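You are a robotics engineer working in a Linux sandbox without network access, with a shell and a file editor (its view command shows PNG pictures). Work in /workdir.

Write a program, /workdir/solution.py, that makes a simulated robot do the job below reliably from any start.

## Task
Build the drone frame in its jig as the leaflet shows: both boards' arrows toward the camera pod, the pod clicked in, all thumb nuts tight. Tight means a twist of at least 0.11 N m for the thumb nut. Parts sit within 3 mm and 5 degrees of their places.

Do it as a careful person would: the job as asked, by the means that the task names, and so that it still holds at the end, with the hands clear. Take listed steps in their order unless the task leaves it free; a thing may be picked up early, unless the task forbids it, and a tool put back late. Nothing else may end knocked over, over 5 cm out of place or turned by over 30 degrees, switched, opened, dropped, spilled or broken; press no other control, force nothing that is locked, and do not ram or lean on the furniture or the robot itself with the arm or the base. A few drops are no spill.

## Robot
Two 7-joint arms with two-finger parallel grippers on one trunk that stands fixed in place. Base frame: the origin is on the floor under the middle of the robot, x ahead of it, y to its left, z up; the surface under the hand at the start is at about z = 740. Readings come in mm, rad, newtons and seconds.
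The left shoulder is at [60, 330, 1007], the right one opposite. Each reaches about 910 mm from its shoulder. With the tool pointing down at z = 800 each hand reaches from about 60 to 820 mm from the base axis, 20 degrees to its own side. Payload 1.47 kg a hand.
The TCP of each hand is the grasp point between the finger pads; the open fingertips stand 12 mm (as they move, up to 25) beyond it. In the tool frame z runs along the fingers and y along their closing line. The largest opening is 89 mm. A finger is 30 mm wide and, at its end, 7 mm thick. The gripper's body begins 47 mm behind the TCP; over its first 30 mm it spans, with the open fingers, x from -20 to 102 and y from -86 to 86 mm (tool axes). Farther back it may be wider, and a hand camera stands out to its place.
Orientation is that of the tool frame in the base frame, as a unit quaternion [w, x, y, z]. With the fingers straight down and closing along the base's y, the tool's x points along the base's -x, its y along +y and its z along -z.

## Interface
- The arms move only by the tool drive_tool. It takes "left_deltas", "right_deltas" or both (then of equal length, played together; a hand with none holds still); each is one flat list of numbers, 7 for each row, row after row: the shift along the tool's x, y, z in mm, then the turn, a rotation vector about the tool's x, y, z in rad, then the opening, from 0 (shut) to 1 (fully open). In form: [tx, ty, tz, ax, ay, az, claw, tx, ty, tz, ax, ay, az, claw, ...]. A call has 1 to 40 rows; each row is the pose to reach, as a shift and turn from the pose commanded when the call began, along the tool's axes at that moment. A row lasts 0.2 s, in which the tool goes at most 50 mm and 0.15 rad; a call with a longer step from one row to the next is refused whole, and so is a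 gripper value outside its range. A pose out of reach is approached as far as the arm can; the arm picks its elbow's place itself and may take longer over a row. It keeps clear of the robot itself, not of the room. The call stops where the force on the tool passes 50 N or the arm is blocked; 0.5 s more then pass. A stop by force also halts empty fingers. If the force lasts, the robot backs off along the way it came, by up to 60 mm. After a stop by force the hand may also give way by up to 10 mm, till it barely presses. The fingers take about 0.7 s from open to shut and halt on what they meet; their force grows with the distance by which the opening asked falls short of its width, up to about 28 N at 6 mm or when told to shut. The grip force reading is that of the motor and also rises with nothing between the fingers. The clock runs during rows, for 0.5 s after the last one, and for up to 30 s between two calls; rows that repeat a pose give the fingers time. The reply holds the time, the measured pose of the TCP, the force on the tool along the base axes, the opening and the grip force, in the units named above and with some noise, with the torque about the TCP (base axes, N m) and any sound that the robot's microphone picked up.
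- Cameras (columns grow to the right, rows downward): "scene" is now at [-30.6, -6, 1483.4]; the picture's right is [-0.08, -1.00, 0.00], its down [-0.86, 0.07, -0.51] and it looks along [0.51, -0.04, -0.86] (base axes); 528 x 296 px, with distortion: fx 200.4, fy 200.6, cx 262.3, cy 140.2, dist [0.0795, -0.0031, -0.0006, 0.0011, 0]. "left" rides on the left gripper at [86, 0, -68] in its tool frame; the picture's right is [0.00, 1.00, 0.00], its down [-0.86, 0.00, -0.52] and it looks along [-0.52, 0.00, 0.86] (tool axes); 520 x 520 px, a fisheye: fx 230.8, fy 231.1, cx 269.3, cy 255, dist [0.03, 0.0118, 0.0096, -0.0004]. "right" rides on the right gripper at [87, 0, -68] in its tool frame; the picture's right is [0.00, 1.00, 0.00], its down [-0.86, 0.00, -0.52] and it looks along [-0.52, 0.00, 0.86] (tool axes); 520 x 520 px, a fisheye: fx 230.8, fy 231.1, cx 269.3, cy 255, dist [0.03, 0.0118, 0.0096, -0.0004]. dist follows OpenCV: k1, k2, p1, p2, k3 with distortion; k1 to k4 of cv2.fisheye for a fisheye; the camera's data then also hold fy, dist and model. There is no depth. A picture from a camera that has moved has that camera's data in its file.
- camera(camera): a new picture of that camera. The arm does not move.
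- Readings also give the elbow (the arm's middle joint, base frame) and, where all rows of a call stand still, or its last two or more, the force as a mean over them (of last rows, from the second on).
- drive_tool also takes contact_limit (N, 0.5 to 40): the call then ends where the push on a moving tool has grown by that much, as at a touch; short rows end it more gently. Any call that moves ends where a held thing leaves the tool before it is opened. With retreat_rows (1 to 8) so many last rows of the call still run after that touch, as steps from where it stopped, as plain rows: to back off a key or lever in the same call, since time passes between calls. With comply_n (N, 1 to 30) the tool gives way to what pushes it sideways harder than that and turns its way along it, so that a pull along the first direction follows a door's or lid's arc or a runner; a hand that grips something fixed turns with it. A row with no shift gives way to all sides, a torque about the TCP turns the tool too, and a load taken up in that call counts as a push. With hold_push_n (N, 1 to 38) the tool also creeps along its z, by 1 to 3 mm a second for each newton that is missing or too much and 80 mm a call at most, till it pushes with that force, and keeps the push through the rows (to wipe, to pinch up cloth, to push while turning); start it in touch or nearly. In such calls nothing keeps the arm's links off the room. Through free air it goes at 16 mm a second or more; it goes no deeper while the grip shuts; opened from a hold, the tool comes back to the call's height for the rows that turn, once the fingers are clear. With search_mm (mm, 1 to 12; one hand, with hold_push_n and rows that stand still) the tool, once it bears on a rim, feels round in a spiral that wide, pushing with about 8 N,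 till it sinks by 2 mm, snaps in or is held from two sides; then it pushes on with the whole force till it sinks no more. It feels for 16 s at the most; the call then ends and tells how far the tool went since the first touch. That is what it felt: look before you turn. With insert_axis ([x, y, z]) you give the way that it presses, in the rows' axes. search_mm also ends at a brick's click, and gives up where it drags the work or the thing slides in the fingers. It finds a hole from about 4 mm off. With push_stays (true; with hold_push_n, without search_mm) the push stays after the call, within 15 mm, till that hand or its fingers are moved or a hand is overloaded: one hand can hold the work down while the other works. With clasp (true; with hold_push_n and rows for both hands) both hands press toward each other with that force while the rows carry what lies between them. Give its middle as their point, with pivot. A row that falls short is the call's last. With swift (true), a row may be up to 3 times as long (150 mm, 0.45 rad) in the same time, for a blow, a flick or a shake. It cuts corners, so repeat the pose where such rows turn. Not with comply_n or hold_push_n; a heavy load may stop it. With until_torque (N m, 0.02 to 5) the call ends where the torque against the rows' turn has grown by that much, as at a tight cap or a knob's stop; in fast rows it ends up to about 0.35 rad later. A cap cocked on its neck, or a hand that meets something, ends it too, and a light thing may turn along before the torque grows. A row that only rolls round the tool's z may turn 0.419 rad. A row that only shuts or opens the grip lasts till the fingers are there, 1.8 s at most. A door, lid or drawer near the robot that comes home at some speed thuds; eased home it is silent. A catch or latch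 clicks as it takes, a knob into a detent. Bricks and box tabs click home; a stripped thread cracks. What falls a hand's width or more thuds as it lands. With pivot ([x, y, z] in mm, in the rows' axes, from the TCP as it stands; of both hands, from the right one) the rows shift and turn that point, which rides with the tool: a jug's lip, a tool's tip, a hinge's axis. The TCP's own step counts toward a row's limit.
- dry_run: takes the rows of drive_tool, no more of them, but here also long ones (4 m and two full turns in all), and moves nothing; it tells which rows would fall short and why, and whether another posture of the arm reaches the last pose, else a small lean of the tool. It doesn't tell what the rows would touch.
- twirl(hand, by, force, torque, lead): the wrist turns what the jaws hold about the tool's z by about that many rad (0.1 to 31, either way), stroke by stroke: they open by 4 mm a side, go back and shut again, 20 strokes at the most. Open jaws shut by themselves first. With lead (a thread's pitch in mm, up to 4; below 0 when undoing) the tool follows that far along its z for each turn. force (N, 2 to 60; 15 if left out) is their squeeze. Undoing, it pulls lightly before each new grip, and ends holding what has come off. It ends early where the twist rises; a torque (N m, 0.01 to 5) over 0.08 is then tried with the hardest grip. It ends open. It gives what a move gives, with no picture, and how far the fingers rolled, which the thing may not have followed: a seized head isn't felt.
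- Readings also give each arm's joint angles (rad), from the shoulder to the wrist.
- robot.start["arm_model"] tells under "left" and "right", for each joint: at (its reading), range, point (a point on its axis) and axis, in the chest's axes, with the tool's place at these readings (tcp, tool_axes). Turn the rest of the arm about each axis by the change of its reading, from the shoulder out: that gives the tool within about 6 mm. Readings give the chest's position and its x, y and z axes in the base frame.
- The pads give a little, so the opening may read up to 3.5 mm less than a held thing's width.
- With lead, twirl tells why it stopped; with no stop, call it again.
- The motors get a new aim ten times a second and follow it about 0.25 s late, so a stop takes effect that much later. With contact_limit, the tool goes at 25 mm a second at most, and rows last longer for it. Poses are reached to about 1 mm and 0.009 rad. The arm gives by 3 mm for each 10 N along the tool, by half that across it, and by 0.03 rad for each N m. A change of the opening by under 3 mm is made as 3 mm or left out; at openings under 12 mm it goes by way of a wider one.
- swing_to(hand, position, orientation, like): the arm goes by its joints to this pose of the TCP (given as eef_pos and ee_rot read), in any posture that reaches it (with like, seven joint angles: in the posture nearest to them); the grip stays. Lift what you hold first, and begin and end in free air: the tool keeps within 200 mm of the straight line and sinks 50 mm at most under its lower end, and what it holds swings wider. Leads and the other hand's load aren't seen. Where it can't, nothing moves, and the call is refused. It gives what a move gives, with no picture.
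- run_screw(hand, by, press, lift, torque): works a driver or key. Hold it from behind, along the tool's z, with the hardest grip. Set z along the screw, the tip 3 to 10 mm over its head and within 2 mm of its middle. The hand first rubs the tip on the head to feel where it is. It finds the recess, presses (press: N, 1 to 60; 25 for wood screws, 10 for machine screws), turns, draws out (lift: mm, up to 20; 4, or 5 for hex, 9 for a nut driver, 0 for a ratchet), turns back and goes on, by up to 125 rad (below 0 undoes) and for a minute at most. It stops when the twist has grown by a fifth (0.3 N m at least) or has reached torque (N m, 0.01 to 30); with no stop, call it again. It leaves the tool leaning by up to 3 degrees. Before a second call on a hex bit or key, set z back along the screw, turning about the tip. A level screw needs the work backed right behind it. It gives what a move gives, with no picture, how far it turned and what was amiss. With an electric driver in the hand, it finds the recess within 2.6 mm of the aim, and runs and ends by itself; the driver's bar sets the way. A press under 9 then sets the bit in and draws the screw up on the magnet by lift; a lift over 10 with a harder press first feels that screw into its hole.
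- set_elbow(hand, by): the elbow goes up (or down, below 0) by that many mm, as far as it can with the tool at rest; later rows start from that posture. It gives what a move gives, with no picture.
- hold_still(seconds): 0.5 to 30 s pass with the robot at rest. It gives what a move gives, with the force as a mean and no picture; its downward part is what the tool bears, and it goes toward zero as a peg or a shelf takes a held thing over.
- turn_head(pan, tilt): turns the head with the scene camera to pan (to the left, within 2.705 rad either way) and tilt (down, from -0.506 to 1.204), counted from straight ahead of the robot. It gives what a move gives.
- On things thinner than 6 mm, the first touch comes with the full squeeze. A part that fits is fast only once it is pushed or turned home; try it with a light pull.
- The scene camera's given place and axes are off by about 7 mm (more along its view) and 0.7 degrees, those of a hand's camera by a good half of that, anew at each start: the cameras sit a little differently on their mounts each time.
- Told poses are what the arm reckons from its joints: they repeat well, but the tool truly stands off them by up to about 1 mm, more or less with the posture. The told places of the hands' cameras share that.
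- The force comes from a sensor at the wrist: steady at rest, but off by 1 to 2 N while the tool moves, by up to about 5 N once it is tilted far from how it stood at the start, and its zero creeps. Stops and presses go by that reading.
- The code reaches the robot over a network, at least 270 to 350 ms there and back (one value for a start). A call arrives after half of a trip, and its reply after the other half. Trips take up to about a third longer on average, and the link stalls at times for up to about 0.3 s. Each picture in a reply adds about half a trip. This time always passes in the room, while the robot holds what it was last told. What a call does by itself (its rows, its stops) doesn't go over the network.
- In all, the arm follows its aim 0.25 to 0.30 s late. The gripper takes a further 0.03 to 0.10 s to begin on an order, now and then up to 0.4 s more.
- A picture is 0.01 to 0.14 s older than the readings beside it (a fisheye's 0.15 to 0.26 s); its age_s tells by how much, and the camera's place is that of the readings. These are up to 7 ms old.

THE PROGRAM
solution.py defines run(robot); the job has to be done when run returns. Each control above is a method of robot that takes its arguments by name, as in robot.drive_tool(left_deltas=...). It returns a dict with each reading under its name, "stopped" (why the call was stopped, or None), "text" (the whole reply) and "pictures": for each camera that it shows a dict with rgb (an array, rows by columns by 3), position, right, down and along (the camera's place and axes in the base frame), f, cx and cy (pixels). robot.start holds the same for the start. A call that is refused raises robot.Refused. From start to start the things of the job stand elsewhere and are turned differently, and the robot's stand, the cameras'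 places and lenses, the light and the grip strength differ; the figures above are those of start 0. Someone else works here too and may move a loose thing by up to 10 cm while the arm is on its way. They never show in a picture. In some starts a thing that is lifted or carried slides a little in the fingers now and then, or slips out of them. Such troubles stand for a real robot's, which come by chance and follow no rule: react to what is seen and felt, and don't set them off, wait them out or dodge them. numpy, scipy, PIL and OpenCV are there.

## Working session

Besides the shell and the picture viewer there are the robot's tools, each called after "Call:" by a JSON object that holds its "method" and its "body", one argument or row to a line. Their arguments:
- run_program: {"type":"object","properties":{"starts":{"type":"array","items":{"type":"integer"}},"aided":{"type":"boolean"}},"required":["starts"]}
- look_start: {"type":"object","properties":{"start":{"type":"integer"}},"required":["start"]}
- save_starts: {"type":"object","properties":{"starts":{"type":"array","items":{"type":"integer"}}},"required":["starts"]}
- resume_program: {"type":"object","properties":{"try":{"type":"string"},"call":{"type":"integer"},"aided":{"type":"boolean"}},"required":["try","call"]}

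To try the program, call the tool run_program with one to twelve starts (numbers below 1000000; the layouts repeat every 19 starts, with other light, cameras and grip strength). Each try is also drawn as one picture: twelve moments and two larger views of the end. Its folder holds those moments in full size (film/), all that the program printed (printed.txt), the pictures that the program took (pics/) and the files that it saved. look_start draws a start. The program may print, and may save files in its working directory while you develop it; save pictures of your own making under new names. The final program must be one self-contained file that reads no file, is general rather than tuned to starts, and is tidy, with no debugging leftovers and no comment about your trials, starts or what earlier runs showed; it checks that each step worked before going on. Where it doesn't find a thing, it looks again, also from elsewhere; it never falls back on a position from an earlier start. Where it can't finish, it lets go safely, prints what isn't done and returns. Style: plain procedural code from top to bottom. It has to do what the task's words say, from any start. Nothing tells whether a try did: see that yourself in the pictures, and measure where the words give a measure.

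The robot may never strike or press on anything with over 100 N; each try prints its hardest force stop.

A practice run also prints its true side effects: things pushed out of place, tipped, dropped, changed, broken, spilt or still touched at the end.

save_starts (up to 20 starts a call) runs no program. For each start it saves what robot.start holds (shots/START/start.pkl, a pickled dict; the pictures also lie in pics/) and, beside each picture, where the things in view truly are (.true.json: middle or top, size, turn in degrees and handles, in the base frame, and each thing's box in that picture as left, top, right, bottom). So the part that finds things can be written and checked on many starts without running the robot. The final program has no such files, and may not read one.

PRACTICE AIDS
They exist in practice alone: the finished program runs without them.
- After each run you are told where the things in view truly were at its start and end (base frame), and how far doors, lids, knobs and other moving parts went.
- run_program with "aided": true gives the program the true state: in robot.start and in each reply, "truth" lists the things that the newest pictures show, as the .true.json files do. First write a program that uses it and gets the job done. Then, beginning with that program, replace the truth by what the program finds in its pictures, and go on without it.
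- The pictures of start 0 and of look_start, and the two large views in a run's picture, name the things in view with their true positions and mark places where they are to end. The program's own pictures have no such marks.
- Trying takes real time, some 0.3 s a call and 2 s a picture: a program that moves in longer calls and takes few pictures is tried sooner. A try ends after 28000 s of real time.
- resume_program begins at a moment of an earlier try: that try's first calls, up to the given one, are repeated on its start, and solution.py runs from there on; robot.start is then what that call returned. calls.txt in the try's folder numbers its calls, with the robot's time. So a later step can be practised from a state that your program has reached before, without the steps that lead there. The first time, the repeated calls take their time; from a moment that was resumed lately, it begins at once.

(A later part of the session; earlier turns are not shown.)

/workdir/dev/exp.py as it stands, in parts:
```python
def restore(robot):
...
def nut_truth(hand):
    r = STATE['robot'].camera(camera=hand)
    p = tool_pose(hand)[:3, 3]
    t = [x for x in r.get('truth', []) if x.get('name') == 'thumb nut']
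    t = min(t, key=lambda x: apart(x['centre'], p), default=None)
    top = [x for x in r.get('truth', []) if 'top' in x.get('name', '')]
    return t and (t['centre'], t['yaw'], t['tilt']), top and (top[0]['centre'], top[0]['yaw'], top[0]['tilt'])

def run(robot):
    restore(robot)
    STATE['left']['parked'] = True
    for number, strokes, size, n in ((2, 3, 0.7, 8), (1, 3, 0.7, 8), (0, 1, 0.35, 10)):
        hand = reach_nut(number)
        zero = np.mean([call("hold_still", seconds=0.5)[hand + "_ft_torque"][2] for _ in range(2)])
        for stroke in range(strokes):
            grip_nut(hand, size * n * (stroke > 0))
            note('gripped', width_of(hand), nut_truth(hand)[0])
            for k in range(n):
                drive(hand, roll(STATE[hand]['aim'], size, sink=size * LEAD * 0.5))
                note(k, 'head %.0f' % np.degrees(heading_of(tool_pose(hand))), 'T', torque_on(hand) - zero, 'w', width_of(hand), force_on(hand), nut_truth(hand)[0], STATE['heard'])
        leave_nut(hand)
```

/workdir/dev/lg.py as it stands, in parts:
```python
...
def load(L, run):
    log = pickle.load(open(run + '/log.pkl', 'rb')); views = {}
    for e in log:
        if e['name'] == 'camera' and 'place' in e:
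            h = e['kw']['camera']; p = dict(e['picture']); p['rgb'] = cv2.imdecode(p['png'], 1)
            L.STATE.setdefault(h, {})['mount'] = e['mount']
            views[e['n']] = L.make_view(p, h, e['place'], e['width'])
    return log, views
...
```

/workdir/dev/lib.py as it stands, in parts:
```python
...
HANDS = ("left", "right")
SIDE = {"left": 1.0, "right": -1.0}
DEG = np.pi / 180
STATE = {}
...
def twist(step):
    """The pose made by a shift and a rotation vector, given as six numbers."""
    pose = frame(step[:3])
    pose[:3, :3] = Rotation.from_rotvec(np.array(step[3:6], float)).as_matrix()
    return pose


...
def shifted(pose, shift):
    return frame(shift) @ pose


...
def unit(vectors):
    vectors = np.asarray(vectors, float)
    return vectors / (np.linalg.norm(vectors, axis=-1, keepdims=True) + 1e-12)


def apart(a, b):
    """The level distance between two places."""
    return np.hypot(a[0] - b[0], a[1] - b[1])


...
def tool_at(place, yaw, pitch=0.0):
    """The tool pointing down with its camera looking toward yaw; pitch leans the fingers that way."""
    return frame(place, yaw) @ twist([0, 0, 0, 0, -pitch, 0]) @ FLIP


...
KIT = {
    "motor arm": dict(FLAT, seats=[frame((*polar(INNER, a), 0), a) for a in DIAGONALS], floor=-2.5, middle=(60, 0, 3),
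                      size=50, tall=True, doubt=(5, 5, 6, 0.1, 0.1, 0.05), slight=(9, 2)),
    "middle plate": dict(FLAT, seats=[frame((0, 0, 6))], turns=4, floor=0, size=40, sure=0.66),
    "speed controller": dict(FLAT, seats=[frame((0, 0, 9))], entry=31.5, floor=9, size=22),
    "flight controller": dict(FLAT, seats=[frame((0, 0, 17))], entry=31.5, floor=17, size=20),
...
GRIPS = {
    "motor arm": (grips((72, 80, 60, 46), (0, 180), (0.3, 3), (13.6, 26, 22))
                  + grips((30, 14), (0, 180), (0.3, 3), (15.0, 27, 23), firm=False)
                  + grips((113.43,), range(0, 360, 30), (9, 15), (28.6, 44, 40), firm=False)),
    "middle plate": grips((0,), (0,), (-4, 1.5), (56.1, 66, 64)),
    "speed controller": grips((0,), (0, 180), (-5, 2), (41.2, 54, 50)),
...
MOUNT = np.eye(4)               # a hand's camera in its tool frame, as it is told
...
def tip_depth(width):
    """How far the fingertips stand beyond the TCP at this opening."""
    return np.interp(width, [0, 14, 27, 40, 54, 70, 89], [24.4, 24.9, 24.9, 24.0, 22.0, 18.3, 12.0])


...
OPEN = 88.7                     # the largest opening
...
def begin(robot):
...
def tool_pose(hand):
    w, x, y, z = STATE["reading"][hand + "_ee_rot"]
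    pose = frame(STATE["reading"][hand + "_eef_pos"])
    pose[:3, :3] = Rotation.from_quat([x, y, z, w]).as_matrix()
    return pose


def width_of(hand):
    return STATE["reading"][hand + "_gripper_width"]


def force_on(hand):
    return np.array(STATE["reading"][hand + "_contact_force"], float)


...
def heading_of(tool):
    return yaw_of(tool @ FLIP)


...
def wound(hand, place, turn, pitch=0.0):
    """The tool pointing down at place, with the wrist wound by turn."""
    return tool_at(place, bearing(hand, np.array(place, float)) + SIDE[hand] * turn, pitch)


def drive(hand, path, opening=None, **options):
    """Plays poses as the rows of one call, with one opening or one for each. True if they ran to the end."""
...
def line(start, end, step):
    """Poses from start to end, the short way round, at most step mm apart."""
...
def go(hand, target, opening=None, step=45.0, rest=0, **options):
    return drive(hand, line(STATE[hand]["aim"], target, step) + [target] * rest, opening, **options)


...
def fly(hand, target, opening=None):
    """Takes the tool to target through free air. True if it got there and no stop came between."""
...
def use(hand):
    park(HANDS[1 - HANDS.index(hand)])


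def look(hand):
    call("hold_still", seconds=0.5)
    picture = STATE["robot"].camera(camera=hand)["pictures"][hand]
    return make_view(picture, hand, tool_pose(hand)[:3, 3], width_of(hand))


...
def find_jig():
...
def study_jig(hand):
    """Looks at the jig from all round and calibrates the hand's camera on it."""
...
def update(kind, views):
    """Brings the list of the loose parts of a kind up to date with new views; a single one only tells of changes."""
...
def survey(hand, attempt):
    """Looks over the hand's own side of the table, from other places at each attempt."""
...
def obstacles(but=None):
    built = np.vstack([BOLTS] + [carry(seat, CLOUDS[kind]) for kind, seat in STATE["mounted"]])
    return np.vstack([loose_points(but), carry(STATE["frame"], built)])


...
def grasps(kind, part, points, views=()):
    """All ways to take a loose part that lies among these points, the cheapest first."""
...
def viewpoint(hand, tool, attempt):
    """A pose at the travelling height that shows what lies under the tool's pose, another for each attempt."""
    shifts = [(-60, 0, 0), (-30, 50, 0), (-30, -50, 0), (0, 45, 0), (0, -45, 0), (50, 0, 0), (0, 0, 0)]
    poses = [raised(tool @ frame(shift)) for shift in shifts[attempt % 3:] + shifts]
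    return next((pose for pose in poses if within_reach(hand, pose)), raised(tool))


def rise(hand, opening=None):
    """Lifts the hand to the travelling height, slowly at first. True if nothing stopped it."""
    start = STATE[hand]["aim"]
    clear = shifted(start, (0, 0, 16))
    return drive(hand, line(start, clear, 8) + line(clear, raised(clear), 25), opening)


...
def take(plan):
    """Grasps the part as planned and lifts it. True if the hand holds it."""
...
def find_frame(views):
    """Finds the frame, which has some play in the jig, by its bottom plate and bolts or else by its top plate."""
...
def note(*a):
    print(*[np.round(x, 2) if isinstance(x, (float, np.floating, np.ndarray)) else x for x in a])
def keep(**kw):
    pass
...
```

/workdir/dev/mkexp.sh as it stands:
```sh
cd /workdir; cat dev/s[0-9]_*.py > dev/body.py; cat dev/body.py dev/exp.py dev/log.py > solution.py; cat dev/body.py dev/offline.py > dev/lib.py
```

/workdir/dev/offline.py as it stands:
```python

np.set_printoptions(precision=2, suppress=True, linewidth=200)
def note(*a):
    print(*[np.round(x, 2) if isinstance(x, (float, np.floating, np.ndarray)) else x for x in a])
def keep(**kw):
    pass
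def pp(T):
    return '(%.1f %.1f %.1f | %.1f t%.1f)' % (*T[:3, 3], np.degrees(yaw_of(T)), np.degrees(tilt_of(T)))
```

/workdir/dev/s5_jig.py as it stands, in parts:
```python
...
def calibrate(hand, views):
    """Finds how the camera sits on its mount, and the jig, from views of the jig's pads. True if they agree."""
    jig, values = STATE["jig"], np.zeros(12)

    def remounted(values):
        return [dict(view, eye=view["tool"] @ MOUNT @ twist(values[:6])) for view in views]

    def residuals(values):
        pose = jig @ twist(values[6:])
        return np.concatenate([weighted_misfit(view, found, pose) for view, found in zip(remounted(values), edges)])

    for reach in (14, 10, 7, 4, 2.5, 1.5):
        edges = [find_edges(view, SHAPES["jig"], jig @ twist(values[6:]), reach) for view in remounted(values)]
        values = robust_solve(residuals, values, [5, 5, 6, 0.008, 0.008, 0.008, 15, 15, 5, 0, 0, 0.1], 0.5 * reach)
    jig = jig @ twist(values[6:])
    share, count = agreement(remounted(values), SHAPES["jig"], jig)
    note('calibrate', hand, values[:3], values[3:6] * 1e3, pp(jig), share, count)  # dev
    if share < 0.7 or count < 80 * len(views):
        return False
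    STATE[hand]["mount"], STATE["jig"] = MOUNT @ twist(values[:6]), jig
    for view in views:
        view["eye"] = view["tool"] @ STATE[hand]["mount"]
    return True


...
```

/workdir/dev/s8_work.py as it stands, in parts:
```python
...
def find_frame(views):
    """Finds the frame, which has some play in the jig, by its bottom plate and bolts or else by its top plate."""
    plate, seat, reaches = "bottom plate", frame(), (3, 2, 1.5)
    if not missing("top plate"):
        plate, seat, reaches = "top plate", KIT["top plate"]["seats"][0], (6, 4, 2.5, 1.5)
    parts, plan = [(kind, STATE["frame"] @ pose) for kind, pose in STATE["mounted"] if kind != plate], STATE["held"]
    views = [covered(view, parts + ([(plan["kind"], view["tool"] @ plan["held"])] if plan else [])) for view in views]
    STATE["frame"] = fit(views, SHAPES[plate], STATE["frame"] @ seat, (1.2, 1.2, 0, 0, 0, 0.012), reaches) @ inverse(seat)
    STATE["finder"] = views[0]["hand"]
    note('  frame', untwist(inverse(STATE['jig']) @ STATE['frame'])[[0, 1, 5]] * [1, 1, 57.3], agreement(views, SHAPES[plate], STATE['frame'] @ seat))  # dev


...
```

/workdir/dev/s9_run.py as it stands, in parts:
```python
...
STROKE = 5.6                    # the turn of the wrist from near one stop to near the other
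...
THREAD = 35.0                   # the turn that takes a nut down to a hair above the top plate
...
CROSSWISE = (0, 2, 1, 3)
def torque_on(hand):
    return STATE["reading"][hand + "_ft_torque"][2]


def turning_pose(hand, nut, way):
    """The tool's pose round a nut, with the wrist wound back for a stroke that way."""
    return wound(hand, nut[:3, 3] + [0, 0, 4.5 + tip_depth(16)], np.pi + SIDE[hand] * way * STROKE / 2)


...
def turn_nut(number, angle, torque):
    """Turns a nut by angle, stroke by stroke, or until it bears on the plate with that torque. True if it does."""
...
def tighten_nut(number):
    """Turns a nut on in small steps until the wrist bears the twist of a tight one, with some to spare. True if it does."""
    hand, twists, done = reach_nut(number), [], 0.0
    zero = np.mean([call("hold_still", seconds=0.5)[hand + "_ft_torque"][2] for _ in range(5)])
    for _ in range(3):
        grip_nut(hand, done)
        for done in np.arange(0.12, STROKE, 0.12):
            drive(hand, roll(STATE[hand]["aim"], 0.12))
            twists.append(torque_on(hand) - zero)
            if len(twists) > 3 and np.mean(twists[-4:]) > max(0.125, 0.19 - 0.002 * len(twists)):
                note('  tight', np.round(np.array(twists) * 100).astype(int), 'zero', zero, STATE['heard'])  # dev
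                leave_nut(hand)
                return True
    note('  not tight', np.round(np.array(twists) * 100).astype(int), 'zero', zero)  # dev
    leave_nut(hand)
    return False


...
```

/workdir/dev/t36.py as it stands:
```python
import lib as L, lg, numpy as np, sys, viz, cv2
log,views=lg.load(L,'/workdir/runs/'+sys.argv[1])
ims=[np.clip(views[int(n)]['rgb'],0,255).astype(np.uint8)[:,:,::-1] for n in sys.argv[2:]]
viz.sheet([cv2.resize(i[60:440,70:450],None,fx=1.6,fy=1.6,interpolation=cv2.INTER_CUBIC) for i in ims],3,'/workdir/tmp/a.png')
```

```bash
cd /workdir/dev; python3 - <<'E'
import re
def sub(f,a,b,n=1):
    s=open(f).read(); assert s.count(a)>=1,(f,a); open(f,'w').write(s.replace(a,b) if n==0 else s.replace(a,b,n))
sub('s5_jig.py','''    STATE[hand]["mount"], STATE["jig"] = MOUNT @ twist(values[:6]), jig
''','''    STATE[hand].update(mount=MOUNT @ twist(values[:6]), level=jig[2, 3])
    STATE["jig"] = jig
''')
sub('s8_work.py','''    parts, plan = [(kind, STATE["frame"] @ pose) for kind, pose in STATE["mounted"] if kind != plate], STATE["held"]
''','''    STATE["finder"], plan = views[0]["hand"], STATE["held"]
    STATE["frame"] = shifted(STATE["frame"], (0, 0, STATE[STATE["finder"]]["level"] - STATE["frame"][2, 3]))
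    parts = [(kind, STATE["frame"] @ pose) for kind, pose in STATE["mounted"] if kind != plate]
''')
sub('s8_work.py','''    STATE["finder"] = views[0]["hand"]
''','')
sub('s9_run.py','''    """The tool's pose round a nut, with the wrist wound back for a stroke that way."""
    return wound(hand, nut[:3, 3] + [0, 0, 4.5 + tip_depth(16)], np.pi + SIDE[hand] * way * STROKE / 2)''',
'''    """The tool's pose round a nut, its fingertips clear of the top plate's pad, with the wrist wound back for a stroke that way."""
    return wound(hand, nut[:3, 3] + [0, 0, 6.5 + tip_depth(16)], np.pi + SIDE[hand] * way * STROKE / 2)''')
sub('s9_run.py','''len(twists) > 3 and np.mean(twists[-4:]) > max(0.125, 0.19 - 0.002 * len(twists))''','''len(twists) > 2 and np.mean(twists[-3:]) > max(0.135, 0.17 - 0.001 * len(twists))''')
sub('s9_run.py','''            twists.append(torque_on(hand) - zero)
''','''            twists.append(torque_on(hand) - zero)
            if 'nut_truth' in globals(): note('   ', twists[-1], width_of(hand), tool_pose(hand)[2, 3] - 24.9, force_on(hand), nut_truth(hand)[0])  # dev
''')
e=open('exp.py').read()
e=e[:e.index("def run(robot):")]+'''def run(robot):
    restore(robot)
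    STATE['left'].update(parked=True, level=751.8); STATE['right']['level'] = 752.7
    for number in (2, 1):
        turn_nut(number, 2 * THREAD, 0.06)
        note('turned', STATE['turned'], nut_truth('right')[0])
    for number in CROSSWISE:
        tighten_nut(number)
'''
open('exp.py','w').write(e)
E
sh mkexp.sh
```

```text
(no output)
```

Call:
{"method": "resume_program", "body": {
  "try": "022_start52",
  "call": 639,
  "aided": true
}}

```text
start 52: the program ran to its end; ended at 1382 s after 152 calls; force stops 0; side effects: none; picture: runs/025_start52/film.png
truly, at the start (base frame, mm): motor arm middle [553.0, 311.0, 772.0], turned -3.0 degrees; motor arm middle [549.0, 253.0, 772.0], turned -3.0 degrees; motor arm middle [706.0, 220.0, 759.0], turned -125.0 degrees; motor arm middle [543.0, 137.0, 772.0], turned -3.0 degrees; middle plate middle [403.0, 162.0, 755.0], turned -93.0 degrees; top plate middle [409.0, 279.0, 756.0], turned -93.0 degrees; speed controller middle [418.0, -260.0, 757.0], turned -90.0 degrees; flight controller middle [418.0, -342.0, 757.0], turned -90.0 degrees; spacer middle [743.0, -189.0, 754.0], turned 78.0 degrees; spacer middle [694.0, -211.0, 754.0], turned -36.0 degrees; spacer middle [651.0, -278.0, 754.0], turned -155.0 degrees; spacer middle [594.0, -362.0, 759.0], turned 31.0 degrees; thumb nut middle [491.0, -225.0, 751.0], turned 107.0 degrees; thumb nut middle [368.0, -188.0, 745.0], turned -33.0 degrees; thumb nut middle [452.0, -437.0, 745.0], turned 43.0 degrees; thumb nut middle [349.0, -308.0, 745.0], turned 133.0 degrees
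truly, at the end (base frame, mm): motor arm middle [473.0, -107.0, 772.0], turned -134.0 degrees; motor arm middle [588.0, 9.0, 772.0], turned 45.0 degrees; motor arm middle [473.0, 10.0, 772.0], turned 135.0 degrees; motor arm middle [588.0, -107.0, 772.0], turned -44.0 degrees; middle plate middle [531.0, -49.0, 760.0], turned -90.0 degrees; top plate middle [531.0, -67.0, 793.0], turned -91.0 degrees; speed controller middle [529.0, -48.0, 766.0], turned -91.0 degrees; flight controller middle [530.0, -48.0, 774.0], turned -91.0 degrees; spacer middle [563.0, -82.0, 776.0], turned -161.0 degrees; spacer middle [497.0, -81.0, 776.0], turned 67.0 degrees; spacer middle [564.0, -16.0, 776.0], turned 11.0 degrees; spacer middle [498.0, -15.0, 776.0], turned -25.0 degrees; thumb nut middle [564.0, -16.0, 798.0], turned 72.0 degrees; thumb nut middle [498.0, -15.0, 798.0], turned -70.0 degrees; thumb nut middle [563.0, -82.0, 798.0], turned 10.0 degrees; thumb nut middle [497.0, -81.0, 798.0], turned 2.0 degrees
real 533 s, began 16:24:17
```

```bash
cd /workdir; sed -E 's/^\[([0-9]+) [0-9]+s\]//; s/ +/ /g; s/\.0([], ])/\1/g; s/\[ /[/g' runs/025_start52/notes.txt | cut -c1-120
```

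```text
 frame [1.55 -2.38 0.04] (0.73 127)
 nut 2 right [-0.55 -0.2 0. ] (0.87 53)
 resisted 37.67 0.01 [0.8 0.7 0.6] stopped in row 4 (right hand): the torque grew by the amount asked; the commanded pos
 turned [37.76, 38.08, np.float64(37.67384549495132), 37.95] ([565, -81, 798] 59 0)
 frame [1.25 -1.94 -0.19] (0.7 94)
 nut 1 right [0.67 -0.06 0. ] (0.68 53)
 resisted 38.15 -0.02 [0.6 -0.2 0.2] stopped in row 2 (right hand): the torque grew by the amount asked; the commanded p
 turned [37.76, np.float64(38.148888281822245), np.float64(37.67384549495132), 37.95] ([499, -82, 798] 30 0)
 frame [1.38 -1.81 -0.07] (0.77 120)
 nut 0 right [0.73 -0.37 0. ] (0.74 53)
 0.08 15.5 799.8 [1.4 0.3 0.5] ([498, -16, 798] -35 0)
 0.09 15.5 799.8 [1. 0.8 0.4] ([498, -16, 798] -42 0)
 0.09 15.5 799.7 [1. 0.4 0.7] ([498, -16, 798] -47 0)
 0.07 15.5 799.7 [0.8 0.3 0.6] ([498, -16, 798] -47 0)
 0 15.1 799.7 [0.1 -1. 1.1] ([498, -16, 798] -47 0)
 0.13 14.8 799.7 [-0.2 -2.8 1.5] ([498, -15, 798] -48 0)
 0.11 14.8 799.7 [-0.8 -2.6 1.2] ([498, -15, 798] -53 0)
 0.15 14.8 799.6 [-0.8 -3.1 1.3] ([497, -15, 798] -59 0)
 0.18 14.8 799.6 [-1.9 -3. 2.2] ([498, -15, 798] -65 0)
 0.24 14.8 799.2 [-1.6 -3.4 2.4] ([498, -15, 798] -71 0)
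 tight [8 9 9 7 0 13 11 15 18 24] zero -0.02 
 frame [1.39 -0.76 -0.98] (0.75 138)
 nut 2 right [-0.59 -0.14 0. ] (0.92 53)
 0.06 15.5 799.5 [1.1 0.3 0.5] ([563, -82, 798] 55 0)
 -0.01 15.1 799.5 [1. 0.4 0.8] ([563, -82, 798] 55 0)
 0.05 14.8 799.5 [0.7 0.6 0.9] ([563, -82, 798] 52 0)
 0.05 14.8 799.5 [0.6 0.5 0.6] ([563, -82, 798] 46 0)
 0.09 14.4 799.4 [0.8 0.7 0.5] ([563, -82, 798] 40 0)
 0.08 14.4 799.3 [0.4 0.4 0.8] ([563, -82, 798] 34 0)
 0.14 14.8 799.3 [0.9 0.4 1. ] ([563, -82, 798] 28 0)
 0.16 14.8 799.3 [1.3 0.7 0.9] ([563, -82, 798] 22 0)
 0.18 14.8 799.3 [0.6 -0.5 0.5] ([563, -82, 798] 15 0)
 0.25 14.8 799.3 [0.6 -1.5 1.3] ([563, -82, 798] 10 0)
 tight [6 -1 5 5 9 8 14 16 18 25] zero -0.01 
 frame [1.25 -0.73 -1.19] (0.73 95)
 nut 1 right [0.78 -0.12 0. ] (0.55 53)
 0.07 14.8 799.6 [1. -0.8 0.9] ([497, -81, 798] 25 0)
 0.1 14.4 799.6 [1.1 0. 0.4] ([497, -81, 798] 19 0)
 0.18 14.8 799.3 [1.3 -0.2 0.6] ([497, -81, 798] 13 0)
 0.21 14.8 799.2 [0.7 -2.1 1.2] ([497, -81, 798] 8 0)
 0.19 14.8 799.2 [0.4 -2.5 1.6] ([497, -81, 798] 2 0)
 tight [7 10 18 21 19] zero -0.01 
 frame [1.48 -0.75 -1.1 ] (0.9 135)
 nut 3 right [-0.53 -0.27 0. ] (0.92 53)
 0.02 15.5 799.3 [1.2 0.1 1. ] ([564, -16, 798] 129 0)
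 0.02 15.5 799.3 [0.9 0.5 0.7] ([564, -16, 798] 122 0)
 0.06 15.5 799.3 [0.3 -1.1 0.9] ([564, -16, 798] 115 0)
 0.06 15.5 799.3 [-0.1 -2.1 1.5] ([564, -16, 798] 109 0)
 0.08 15.5 799.3 [-0.2 -2.1 1.5] ([564, -16, 798] 102 0)
 0.13 15.5 799.3 [0.5 -2.3 1. ] ([564, -16, 798] 95 0)
 0.14 15.5 799.3 [0. -2.7 1.3] ([564, -16, 798] 88 0)
 0.19 15.5 799.3 [-0.1 -1.9 1.1] ([564, -16, 798] 81 0)
 0.15 15.5 799.3 [0.1 -1.6 1.1] ([564, -16, 798] 80 0)
 0.1 15.5 799.3 [-1.5 -1. 1.6] ([564, -16, 798] 80 0)
 0.05 15.5 799.3 [-0.5 -1.6 1.1] ([564, -16, 798] 80 0)
 -0 15.1 799.3 [-0.9 -0.7 1. ] ([564, -16, 798] 80 0)
 0.09 14.8 799.3 [-1.8 -1.2 1.6] ([564, -16, 798] 79 0)
 0.19 14.8 799.2 [-1.6 -0.7 1.4] ([564, -16, 798] 77 0)
 0.21 14.8 799.2 [-2. -1.2 2. ] ([564, -16, 798] 72 0)
 tight [2 2 6 6 8 13 14 19 15 10 5 0 9 19 21] zero -0.01 
```

```bash
cd /workdir/dev; cat > t45.py <<'E'
import pickle,numpy as np,glob
np.set_printoptions(precision=1,suppress=True,linewidth=200)
for run in sorted(glob.glob('/workdir/runs/0[12]*')):
    try: log=pickle.load(open(run+'/log.pkl','rb'))
    except Exception: continue
    kind=None; lifts=0; R=[e for e in log]
    for i,e in enumerate(R):
        if e.get('what')=='seen': kind=e['kind']; seen=e; lifts+=1
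        if 'reply' in e and e['reply'].get('stopped') and any(w in e['reply']['stopped'] for w in('left the','leaves','slip','lost','held thing')):
            h='left' if 'left_deltas' in e['kw'] else 'right'; r=e['reply']
            print(run[-11:],e['n'],kind,'lift',lifts,e['stack'][2:5],'calls since seen',e['n']-seen['n'],'from',seen['pose'][:3,3],'at',np.array(r[h+'_eef_pos']),'w',r[h+'_gripper_width'],r['stopped'][:90],r.get('heard'))
    print('  ',run[-11:],lifts,end='\n')
E
python3 t45.py | awk '/^   /{printf "%s:%s ",$1,$2;next}{print "\n"$0}'
```

```text
/010_start0:0 /011_start0:0 /012_start0:0 /013_start0:0 014_start10:0 014_start15:0 /014_start5:0 /014_start8:0 015_start20:0 015_start21:0 015_start23:0 015_start25:0 015_start26:0 015_start28:0 015_start30:0 015_start31:0 015_start32:0 015_start35:0 015_start36:0 015_start37:0 /016_start0:0 016_start14:0 /016_start3:0 017_start38:1 017_start39:2 017_start43:7 
017_start48 66 motor arm lift 1 ['rise', 'take', 'mount_one'] calls since seen 4 from [628.7 367.4 753.2] at [697.8 374.3 864.4] w 0.0 stopped in row 5 (left hand): the held thing left the tool; the commanded pose is now the  None
017_start48:10 018_start38:0 018_start40:0 
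019_start38 179 middle plate lift 6 ['<genexpr>', 'fly', 'line_up'] calls since seen 5 from [258.2   0.3 739.2] at [409.1   1.6 864.7] w 0.0 stopped in row 15 (left hand): the held thing left the tool; the commanded pose is now the None
019_start38:18 019_start39:16 019_start43:17 019_start48:9 020_start41:6 020_start42:19 020_start44:18 020_start49:15 021_start45:23 021_start46:17 021_start47:17 021_start50:17 
022_start51 355 spacer lift 12 ['<genexpr>', 'fly', 'line_up'] calls since seen 5 from [ 785.4 -138.1  739.3] at [730.6 -77.9 865.5] w 0.0 stopped in row 4 (right hand): the held thing left the tool; the commanded pose is now the None
022_start51:19 022_start52:17 
022_start53 70 motor arm lift 1 ['rise', 'take', 'mount_one'] calls since seen 4 from [649.   12.4 756. ] at [716.7  19.6 866.3] w 0.0 stopped in row 5 (left hand): the held thing left the tool; the commanded pose is now the  None

022_start53 138 motor arm lift 4 ['<genexpr>', 'fly', 'line_up'] calls since seen 8 from [548.6 214.  753.3] at [395.9 -48.9 798.5] w 0.0 stopped in row 4 (left hand): the held thing left the tool; the commanded pose is now the  None
022_start53:7 
022_start54 187 speed controller lift 6 ['<genexpr>', 'fly', 'line_up'] calls since seen 5 from [ 418.2 -210.   753.2] at [ 475.3 -103.4  864.2] w 1.7 stopped in row 4 (right hand): the held thing left the tool; the commanded pose is now the None
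022_start54:20 023_start52:0 024_start52:0 025_start52:0 
```

```bash
cd /workdir/dev; python3 - <<'E'
import pickle,numpy as np
s=pickle.load(open('/workdir/shots/0/start.pkl','rb'))
for h in ('left','right'): print(h,np.round(s['arm_model'][h]['range'],2).tolist())
print(np.round(s['arm_model']['left']['point'],0).tolist())
E
cat > exp_drop.py <<'E'


def setup(robot):
    begin(robot)
    STATE["jig"] = find_jig()
    for hand in HANDS[::-1]:
        use(hand)
        views = study_jig(hand)
        STATE["frame"] = STATE["jig"]
        find_frame(views)
        survey(hand, 0)
    return np.random.default_rng(int(abs(robot.start['left_eef_pos'][0] * 10 + robot.start['right_eef_pos'][1] * 7)))


def truths(kind, hand):
    r = STATE['robot'].camera(camera=hand)
    return [(x['centre'], x['yaw'], x['tilt']) for x in r.get('truth', []) if x.get('name') == kind]


def nearest_truth(kind, hand):
    return min(truths(kind, hand), key=lambda t: apart(t[0], STATE['dropped']), default=None)


def drop(kind, part, rng, tilt):
    saved = GRIPS[kind]
    if kind == 'motor arm' and tilt:
        GRIPS[kind] = [g for g in saved if g['x'] > 100 and abs(np.cos(g['yaw'])) < 0.1 and not g.get('lying')]
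    ways = grasps(kind, part, obstacles(part))
    if not ways:
        GRIPS[kind] = saved
        return None
    plan = dict(ways[0], seat=None, loose=part); hand = plan['hand']
    GRIPS[kind] = saved
    use(hand); fly(hand, viewpoint(hand, plan['tool'], 0), OPEN); plan['view'] = look(hand)
    if not take(plan):
        STATE['held'] = None; rise(hand)
        return None
    start = STATE[hand]['aim']
    way = STATE['jig'][:3, 3] - start[:3, 3]; way[2] = 0
    place = start[:3, 3] + way * rng.uniform(0.1, 0.75)
    end = tool_at(place, heading_of(start), tilt * DEG) if tilt else shifted(start, place - start[:3, 3])
    if tilt:
        drive(hand, line(start, end, 45) + [end] * 2)
        go(hand, end, 60, rest=2)
    else:
        path = line(start, end, 45)
        path += line(end, shifted(end, unit(way) * 90), 45)
        drive(hand, path, [0.0] * (len(path) - 3) + [60.0] * 3)
    STATE['held'] = None; STATE['dropped'] = place; STATE['heard'] = ''
    top = tool_at(place, heading_of(start)); ns = []
    for attempt in (0, 1):
        fly(hand, viewpoint(hand, top, attempt), OPEN); view = look(hand); ns.append(STATE['robot'].n)
    note('DROP', kind, tilt, place, nearest_truth(kind, hand), ns)
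    return hand, view
E
cp exp_drop.py exp.py; cat >> exp.py <<'E'


def run(robot):
    rng = setup(robot)
    first = {kind: list(STATE['loose'][kind]) for kind in KIT}
    for kind, tilts in (('spacer', (0, 0, 0, -40)), ('thumb nut', (0, 0, -65, -65)), ('camera pod', (0,)), ('flight controller', (0,)), ('motor arm', (0, 0, -60, -60)), ('middle plate', (0,))):
        for part, tilt in zip(first[kind], tilts):
            drop(kind, part, rng, tilt)
    for hand in HANDS:
        survey(hand, 1)
    keep(what='end', state={k: v for k, v in STATE.items() if k not in ('robot', 'reading', 'held')})
E
sh mkexp.sh; python3 t36.py 022_start53 74
```

```text
left [[-3.05, 3.05], [-2.02, 2.06], [-3.05, 3.05], [-0.05, 3.16], [-3.05, 3.05], [-1.66, 3.11], [-3.05, 3.05]]
right [[-3.05, 3.05], [-2.02, 2.06], [-3.05, 3.05], [-0.05, 3.16], [-3.05, 3.05], [-1.66, 3.11], [-3.05, 3.05]]
[[60.0, 330.0, 0.0], [60.0, 330.0, 0.0], [28.0, 366.0, 289.0], [74.0, 341.0, 297.0], [378.0, 169.0, 264.0], [378.0, 169.0, 264.0], [444.0, 131.0, 167.0]]
```

Call:
{"method": "run_program", "body": {
  "starts": [0,1,3,5],
  "aided": true
}}

```text
start 0: the program ran to its end; ended at 545 s after 352 calls; force stops 0; side effects: none; picture: runs/026_start0/film.png
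truly, at the start (base frame, mm): motor arm middle [459.0, 372.0, 772.0], turned 0.0 degrees; motor arm middle [459.0, 314.0, 772.0], turned 0.0 degrees; motor arm middle [586.0, 238.0, 759.0], turned -73.0 degrees; motor arm middle [459.0, 198.0, 772.0], turned 0.0 degrees; middle plate middle [318.0, 215.0, 755.0], turned -90.0 degrees; top plate middle [318.0, 332.0, 756.0], turned -90.0 degrees; speed controller middle [318.0, -210.0, 757.0], turned -90.0 degrees; flight controller middle [318.0, -292.0, 757.0], turned -90.0 degrees; spacer middle [554.0, -316.0, 754.0], turned -164.0 degrees; spacer middle [508.0, -143.0, 754.0], turned -92.0 degrees; spacer middle [587.0, -167.0, 754.0], turned -20.0 degrees; spacer middle [607.0, -214.0, 754.0], turned -113.0 degrees; thumb nut middle [255.0, -242.0, 745.0], turned -139.0 degrees; thumb nut middle [405.0, -145.0, 745.0], turned -20.0 degrees; thumb nut middle [420.0, -277.0, 751.0], turned 47.0 degrees; thumb nut middle [406.0, -342.0, 751.0], turned -34.0 degrees
truly, at the end (base frame, mm): motor arm middle [432.0, 246.0, 777.0], turned -38.0 degrees; motor arm middle [447.0, 263.0, 772.0], turned 6.0 degrees; motor arm middle [598.0, 230.0, 751.0], turned -65.0 degrees; motor arm middle [453.0, 191.0, 772.0], turned 2.0 degrees; middle plate middle [322.0, 207.0, 755.0], turned -90.0 degrees; top plate middle [318.0, 332.0, 756.0], turned -90.0 degrees; speed controller middle [318.0, -210.0, 757.0], turned -90.0 degrees; flight controller middle [378.0, -147.0, 750.0], turned -148.0 degrees; spacer middle [492.0, -110.0, 764.0], turned -128.0 degrees; spacer middle [488.0, -60.0, 764.0], turned -32.0 degrees; spacer middle [555.0, -152.0, 754.0], turned -113.0 degrees; thumb nut middle [255.0, -242.0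, 745.0], turned -139.0 degrees; thumb nut middle [405.0, -145.0, 745.0], turned -20.0 degrees; thumb nut middle [427.0, -234.0, 751.0], turned 27.0 degrees; thumb nut middle [451.0, -232.0, 753.0], turned 60.0 degrees; camera pod middle [387.0, -249.0, 766.0], turned 126.0 degrees
real 762 s, began 16:39:14

start 1: the program ran to its end; ended at 546 s after 338 calls; force stops 0; side effects: none; picture: runs/026_start1/film.png
truly, at the start (base frame, mm): motor arm middle [564.0, 275.0, 772.0], turned -4.0 degrees; motor arm middle [560.0, 217.0, 772.0], turned -4.0 degrees; motor arm middle [556.0, 159.0, 772.0], turned -4.0 degrees; motor arm middle [568.0, 74.0, 772.0], turned 21.0 degrees; middle plate middle [412.0, 128.0, 755.0], turned -94.0 degrees; top plate middle [420.0, 245.0, 756.0], turned -94.0 degrees; speed controller middle [418.0, -310.0, 757.0], turned -90.0 degrees; flight controller middle [418.0, -392.0, 757.0], turned -90.0 degrees; spacer middle [638.0, -248.0, 754.0], turned 132.0 degrees; spacer middle [656.0, -451.0, 754.0], turned -8.0 degrees; spacer middle [574.0, -304.0, 759.0], turned 97.0 degrees; spacer middle [638.0, -284.0, 754.0], turned 96.0 degrees; thumb nut middle [497.0, -308.0, 751.0], turned 75.0 degrees; thumb nut middle [344.0, -487.0, 745.0], turned -84.0 degrees; thumb nut middle [521.0, -546.0, 745.0], turned 114.0 degrees; thumb nut middle [360.0, -356.0, 745.0], turned 120.0 degrees
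truly, at the end (base frame, mm): motor arm middle [500.0, 18.0, 760.0], turned -11.0 degrees; motor arm middle [558.0, 206.0, 764.0], turned 2.0 degrees; motor arm middle [538.0, 32.0, 759.0], turned 5.0 degrees; motor arm middle [487.0, 83.0, 752.0], turned 14.0 degrees; middle plate middle [454.0, 44.0, 762.0], turned -99.0 degrees; top plate middle [420.0, 245.0, 756.0], turned -94.0 degrees; speed controller middle [418.0, -310.0, 757.0], turned -90.0 degrees; flight controller middle [427.0, -355.0, 749.0], turned -95.0 degrees; spacer middle [619.0, -226.0, 754.0], turned 159.0 degrees; spacer middle [581.0, -236.0, 754.0], turned 8.0 degrees; spacer middle [585.0, -204.0, 755.0], turned 130.0 degrees; spacer middle [581.0, -187.0, 764.0], turned 75.0 degrees; thumb nut middle [515.0, -312.0, 751.0], turned 163.0 degrees; thumb nut middle [344.0, -487.0, 745.0], turned -84.0 degrees; thumb nut middle [775.0, -311.0, 745.0], turned 61.0 degrees; thumb nut middle [360.0, -356.0, 745.0], turned 120.0 degrees
real 762 s, began 16:39:14

start 3: the program ran to its end; ended at 553 s after 352 calls; force stops 0; side effects: none; picture: runs/026_start3/film.png
truly, at the start (base frame, mm): motor arm middle [506.0, 319.0, 772.0], turned -1.0 degrees; motor arm middle [505.0, 261.0, 772.0], turned -1.0 degrees; motor arm middle [503.0, 203.0, 772.0], turned -1.0 degrees; motor arm middle [647.0, 145.0, 759.0], turned 108.0 degrees; middle plate middle [361.0, 166.0, 755.0], turned -91.0 degrees; top plate middle [364.0, 283.0, 756.0], turned -91.0 degrees; speed controller middle [368.0, -260.0, 757.0], turned -90.0 degrees; flight controller middle [368.0, -342.0, 757.0], turned -90.0 degrees; spacer middle [664.0, -197.0, 754.0], turned -86.0 degrees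; spacer middle [659.0, -282.0, 754.0], turned 151.0 degrees; spacer middle [607.0, -324.0, 754.0], turned -164.0 degrees; spacer middle [639.0, -248.0, 754.0], turned 74.0 degrees; thumb nut middle [476.0, -233.0, 751.0], turned -32.0 degrees; thumb nut middle [420.0, -273.0, 751.0], turned -166.0 degrees; thumb nut middle [294.0, -341.0, 745.0], turned 88.0 degrees; thumb nut middle [444.0, -339.0, 751.0], turned 123.0 degrees
truly, at the end (base frame, mm): motor arm middle [480.0, 218.0, 772.0], turned -10.0 degrees; motor arm middle [505.0, 254.0, 772.0], turned 10.0 degrees; motor arm middle [467.0, 121.0, 751.0], turned 9.0 degrees; motor arm middle [617.0, 110.0, 759.0], turned 91.0 degrees; middle plate middle [408.0, 75.0, 760.0], turned -90.0 degrees; top plate middle [364.0, 283.0, 756.0], turned -91.0 degrees; speed controller middle [368.0, -260.0, 757.0], turned -90.0 degrees; flight controller middle [368.0, -342.0, 757.0], turned -90.0 degrees; spacer middle [594.0, -117.0, 755.0], turned -47.0 degrees; spacer middle [522.0, -142.0, 764.0], turned -129.0 degrees; spacer middle [559.0, -148.0, 767.0], turned 71.0 degrees; thumb nut middle [476.0, -233.0, 751.0], turned -32.0 degrees; thumb nut middle [400.0, -340.0, 751.0], turned -92.0 degrees; thumb nut middle [587.0, -187.0, 747.0], turned 45.0 degrees; thumb nut middle [622.0, -187.0, 745.0], turned -135.0 degrees; camera pod middle [427.0, -92.0, 772.0], turned -62.0 degrees
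real 768 s, began 16:39:13

start 5: the program ran to its end; ended at 508 s after 319 calls; force stops 0; side effects: none; picture: runs/026_start5/film.png
truly, at the start (base frame, mm): motor arm middle [659.0, 322.0, 772.0], turned 0.0 degrees; motor arm middle [659.0, 264.0, 772.0], turned 0.0 degrees; motor arm middle [659.0, 206.0, 772.0], turned 0.0 degrees; motor arm middle [772.0, 112.0, 767.0], turned 27.0 degrees; middle plate middle [518.0, 165.0, 755.0], turned -90.0 degrees; top plate middle [518.0, 282.0, 756.0], turned -90.0 degrees; speed controller middle [524.0, -248.0, 757.0], turned -88.0 degrees; flight controller middle [526.0, -330.0, 757.0], turned -88.0 degrees; spacer middle [681.0, -230.0, 759.0], turned -74.0 degrees; spacer middle [684.0, -330.0, 759.0], turned -110.0 degrees; spacer middle [802.0, -355.0, 754.0], turned -83.0 degrees; thumb nut middle [590.0, -431.0, 745.0], turned -61.0 degrees; thumb nut middle [570.0, -216.0, 751.0], turned -136.0 degrees; thumb nut middle [522.0, -432.0, 745.0], turned 154.0 degrees; thumb nut middle [705.0, -435.0, 745.0], turned -93.0 degrees; camera pod middle [605.0, -335.0, 766.0], turned 82.0 degrees
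truly, at the end (base frame, mm): motor arm middle [627.0, 129.0, 771.0], turned 1.0 degrees; motor arm middle [629.0, 251.0, 760.0], turned 14.0 degrees; motor arm middle [659.0, 201.0, 772.0], turned -4.0 degrees; motor arm middle [714.0, 99.0, 759.0], turned 2.0 degrees; middle plate middle [526.0, 165.0, 755.0], turned -90.0 degrees; top plate middle [518.0, 282.0, 756.0], turned -90.0 degrees; speed controller middle [525.0, -248.0, 757.0], turned -90.0 degrees; flight controller middle [556.0, -259.0, 757.0], turned -87.0 degrees; spacer middle [681.0, -230.0, 759.0], turned -74.0 degrees; spacer middle [669.0, -252.0, 759.0], turned -124.0 degrees; spacer middle [759.0, -189.0, 745.0], turned -22.0 degrees; spacer middle [697.0, -158.0, 764.0], turned -70.0 degrees; thumb nut middle [597.0, -98.0, 757.0], turned 115.0 degrees; thumb nut middle [570.0, -216.0, 751.0], turned -136.0 degrees; thumb nut middle [493.0, -224.0, 753.0], turned -65.0 degrees; camera pod middle [609.0, -296.0, 766.0], turned 85.0 degrees
real 715 s, began 16:39:14
```

```bash
cd /workdir; for r in runs/026_*; do echo $r; grep "DROP\|not arr\|refused" $r/notes.txt | sed -E 's/^\[([0-9]+) [0-9]+s\]//; s/ +/ /g; s/\.0([], ])/\1/g; s/\[ /[/g; s/DROP//' | cut -c1-150; done
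```

```text
runs/026_start0
  spacer 0 [471.74 -45.01 865. ] ([488, -60, 764] -32 0) [74, 77]
  spacer 0 [480.01 -91.66 865. ] ([492, -110, 764] -128 0) [92, 95]
  spacer 0 [535.88 -128.1 865. ] ([555, -152, 754] -113 0) [110, 113]
  spacer -40 [515.02 -216.79 865. ] ([518, -250, 751] 6 90) [129, 132]
  thumb nut 0 [422.36 -210.84 865. ] ([423, -231, 751] 32 0) [156, 159]
  thumb nut -65 [415.3 -210.59 865. ] ([423, -231, 751] 32 0) [176, 179]
  camera pod 0 [394.42 -170.11 865. ] None [203, 206]
  flight controller 0 [383.92 -119.82 865. ] ([378, -147, 750] -148 20) [221, 224]
 not arrived left (606.5 169.4 865 | 107.2 t0.0) (606.4 171.7 865.6 | 107.2 t0.1) [0.33 0.43 -0.06 1.77 0.03 0.94 2.13]
  motor arm 0 [555.68 179.12 865. ] ([598, 230, 751] -65 92) [243, 246]
  motor arm 0 [464.86 135.32 865. ] ([459, 198, 772] 0 0) [261, 264]
  motor arm -60 [503.24 177.84 865. ] ([453, 197, 772] 0 0) [280, 283]
  motor arm -60 [483.58 245.25 865. ] ([447, 263, 772] 6 0) [299, 302]
  middle plate 0 [336.88 177.93 865. ] ([322, 207, 755] -90 0) [317, 320]
runs/026_start1
  spacer 0 [607.54 -206.45 865. ] ([619, -226, 754] 159 0) [74, 77]
  spacer 0 [567.19 -163.11 865. ] ([581, -187, 764] 75 0) [92, 95]
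  spacer 0 [571.76 -216.34 865. ] ([581, -236, 754] 8 0) [110, 113]
  spacer -40 [557.25 -226.24 865. ] ([581, -236, 754] 8 0) [129, 132]
  thumb nut 0 [514.55 -197.17 865. ] ([514, -314, 751] 162 0) [147, 150]
  thumb nut 0 [525.98 -285.45 865. ] ([514, -314, 751] 162 0) [165, 168]
  camera pod 0 [536.42 -430.27 865. ] None [190, 193]
  flight controller 0 [435.58 -345.05 865. ] ([427, -355, 749] -95 0) [208, 211]
  motor arm 0 [599.6 166.12 865. ] ([556, 158, 772] -5 0) [227, 230]
  motor arm 0 [568.52 25.73 865. ] ([537, 35, 759] 8 0) [245, 248]
 not arrived left (549.6 -59.6 865 | 86.5 t0.0) (552.8 -42.8 869.2 | 86.4 t3.4) [0.56 0.57 0.09 1.55 0. 0.99 2.14]
  motor arm -60 [553.25 0.31 865. ] ([537, 35, 759] 8 0) [265, 268]
 not arrived left (579.8 -93.5 865 | 110.4 t0.0) (607.8 -17.5 894.1 | 110.2 t28.8) [0.45 0.45 0.06 1.79 0.56 0.58 2. ]
  motor arm -60 [558.86 -37.31 865. ] ([538, 32, 759] 5 0) [285, 288]
  middle plate 0 [468.85 18.1 865. ] ([454, 44, 762] -99 12) [303, 306]
runs/026_start3
  spacer 0 [541.37 -126.17 865. ] ([559, -148, 767] 71 0) [74, 77]
  spacer 0 [516.36 -129.08 865. ] ([522, -142, 764] -129 0) [92, 95]
  spacer 0 [559.02 -112.82 865. ] ([559, -148, 767] 71 0) [110, 113]
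 not arrived right (673.4 -202.5 865 | -150 t0.0) (678.2 -209.6 870.9 | -150.1 t6.1) [0.26 0.56 -0.09 1.58 0.11 0.9 2.74]
  spacer -40 [621.41 -232.49 865. ] ([559, -148, 767] 71 0) [130, 133]
  thumb nut 0 [442.43 -188.9 865. ] ([476, -233, 751] -32 0) [148, 151]
  thumb nut -65 [419.14 -144.8 865. ] ([476, -233, 751] -32 0) [176, 179]
  thumb nut -65 [450.13 -293.87 865. ] ([476, -233, 751] -32 0) [197, 200]
  camera pod 0 [434.41 -92.28 865. ] ([427, -92, 772] -62 6) [215, 218]
  motor arm 0 [515.32 69.22 865. ] ([467, 121, 751] 8 125) [243, 246]
  motor arm 0 [600.82 147.44 865. ] ([617, 110, 759] 91 0) [261, 264]
  motor arm -60 [532.16 195.51 865. ] ([483, 224, 772] -2 0) [280, 283]
  motor arm -60 [544.79 211.72 865. ] ([505, 254, 772] 10 0) [299, 302]
  middle plate 0 [416.05 65.25 865. ] ([408, 75, 760] -90 8) [317, 320]
runs/026_start5
  spacer 0 [721.85 -131.58 865. ] ([759, -189, 745] -22 90) [74, 77]
  spacer 0 [663.85 -228.92 865. ] ([681, -230, 759] -74 0) [92, 95]
  spacer 0 [673.11 -128.48 865. ] ([697, -158, 764] -70 0) [110, 113]
  thumb nut 0 [616.75 -172.17 865. ] ([570, -216, 751] -136 0) [148, 151]
  thumb nut -65 [562.7 -286.15 865. ] ([570, -216, 751] -136 0) [176, 179]
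  camera pod 0 [609.3 -282.17 865. ] None [194, 197]
  flight controller 0 [563.8 -227.96 865. ] ([556, -259, 757] -87 24) [212, 215]
  motor arm 0 [699.87 219.88 865. ] ([659, 201, 772] -4 0) [231, 234]
  motor arm -60 [756.68 87.92 865. ] ([714, 99, 759] 2 0) [257, 260]
  motor arm -60 [674.16 152.18 865. ] ([659, 201, 772] -4 0) [276, 279]
```

```bash
cd /workdir; ls; ls dev; wc -l dev/s[0-9]_*.py; cat dev/mkexp.sh
```

```text
dev
pics
runs
shots
solution.py
start0
tmp
tools_montage.py
tools_truth.py
base0.py
body.py
cal0.py
cal_left0.npy
cal_right0.npy
data.py
exp.py
exp_base.py
exp_common.py
exp_drop.py
geo.py
lg.py
lgp.py
lib.py
log.py
m0.py
mkexp.sh
mkstate.py
nt.sh
offline.py
old_lib.py
old_s4_motion.py
pr.sh
s1_head.py
s2_shapes.py
s3_vision.py
s4_motion.py
s5_jig.py
s6_parts.py
s7_plan.py
s8_work.py
s9_run.py
sol_022.py
state52.py
t1.py
t10.py
t11.py
t12.py
t13.py
t14.py
t15.py
t16.py
t17.py
t18.py
t19.py
t2.py
t20.py
t21.py
t22.py
t23.py
t24.py
t25.py
t26.py
t27.py
t28.py
t29.py
t3.py
t30.py
t31.py
t32.py
t33.py
t34.py
t35.py
t36.py
t37.py
t38.py
t39.py
t4.py
t40.py
t41.py
t42.py
t43.py
t44.py
t45.py
t5.py
t6.py
t7.py
t8.py
t9.py
view.py
viz.py
   82 dev/s1_head.py
  184 dev/s2_shapes.py
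  226 dev/s3_vision.py
  229 dev/s4_motion.py
  107 dev/s5_jig.py
  195 dev/s6_parts.py
  173 dev/s7_plan.py
  294 dev/s8_work.py
  183 dev/s9_run.py
 1673 total
cd /workdir; cat dev/s[0-9]_*.py > dev/body.py; cat dev/body.py dev/exp.py dev/log.py > solution.py; cat dev/body.py dev/offline.py > dev/lib.py
```

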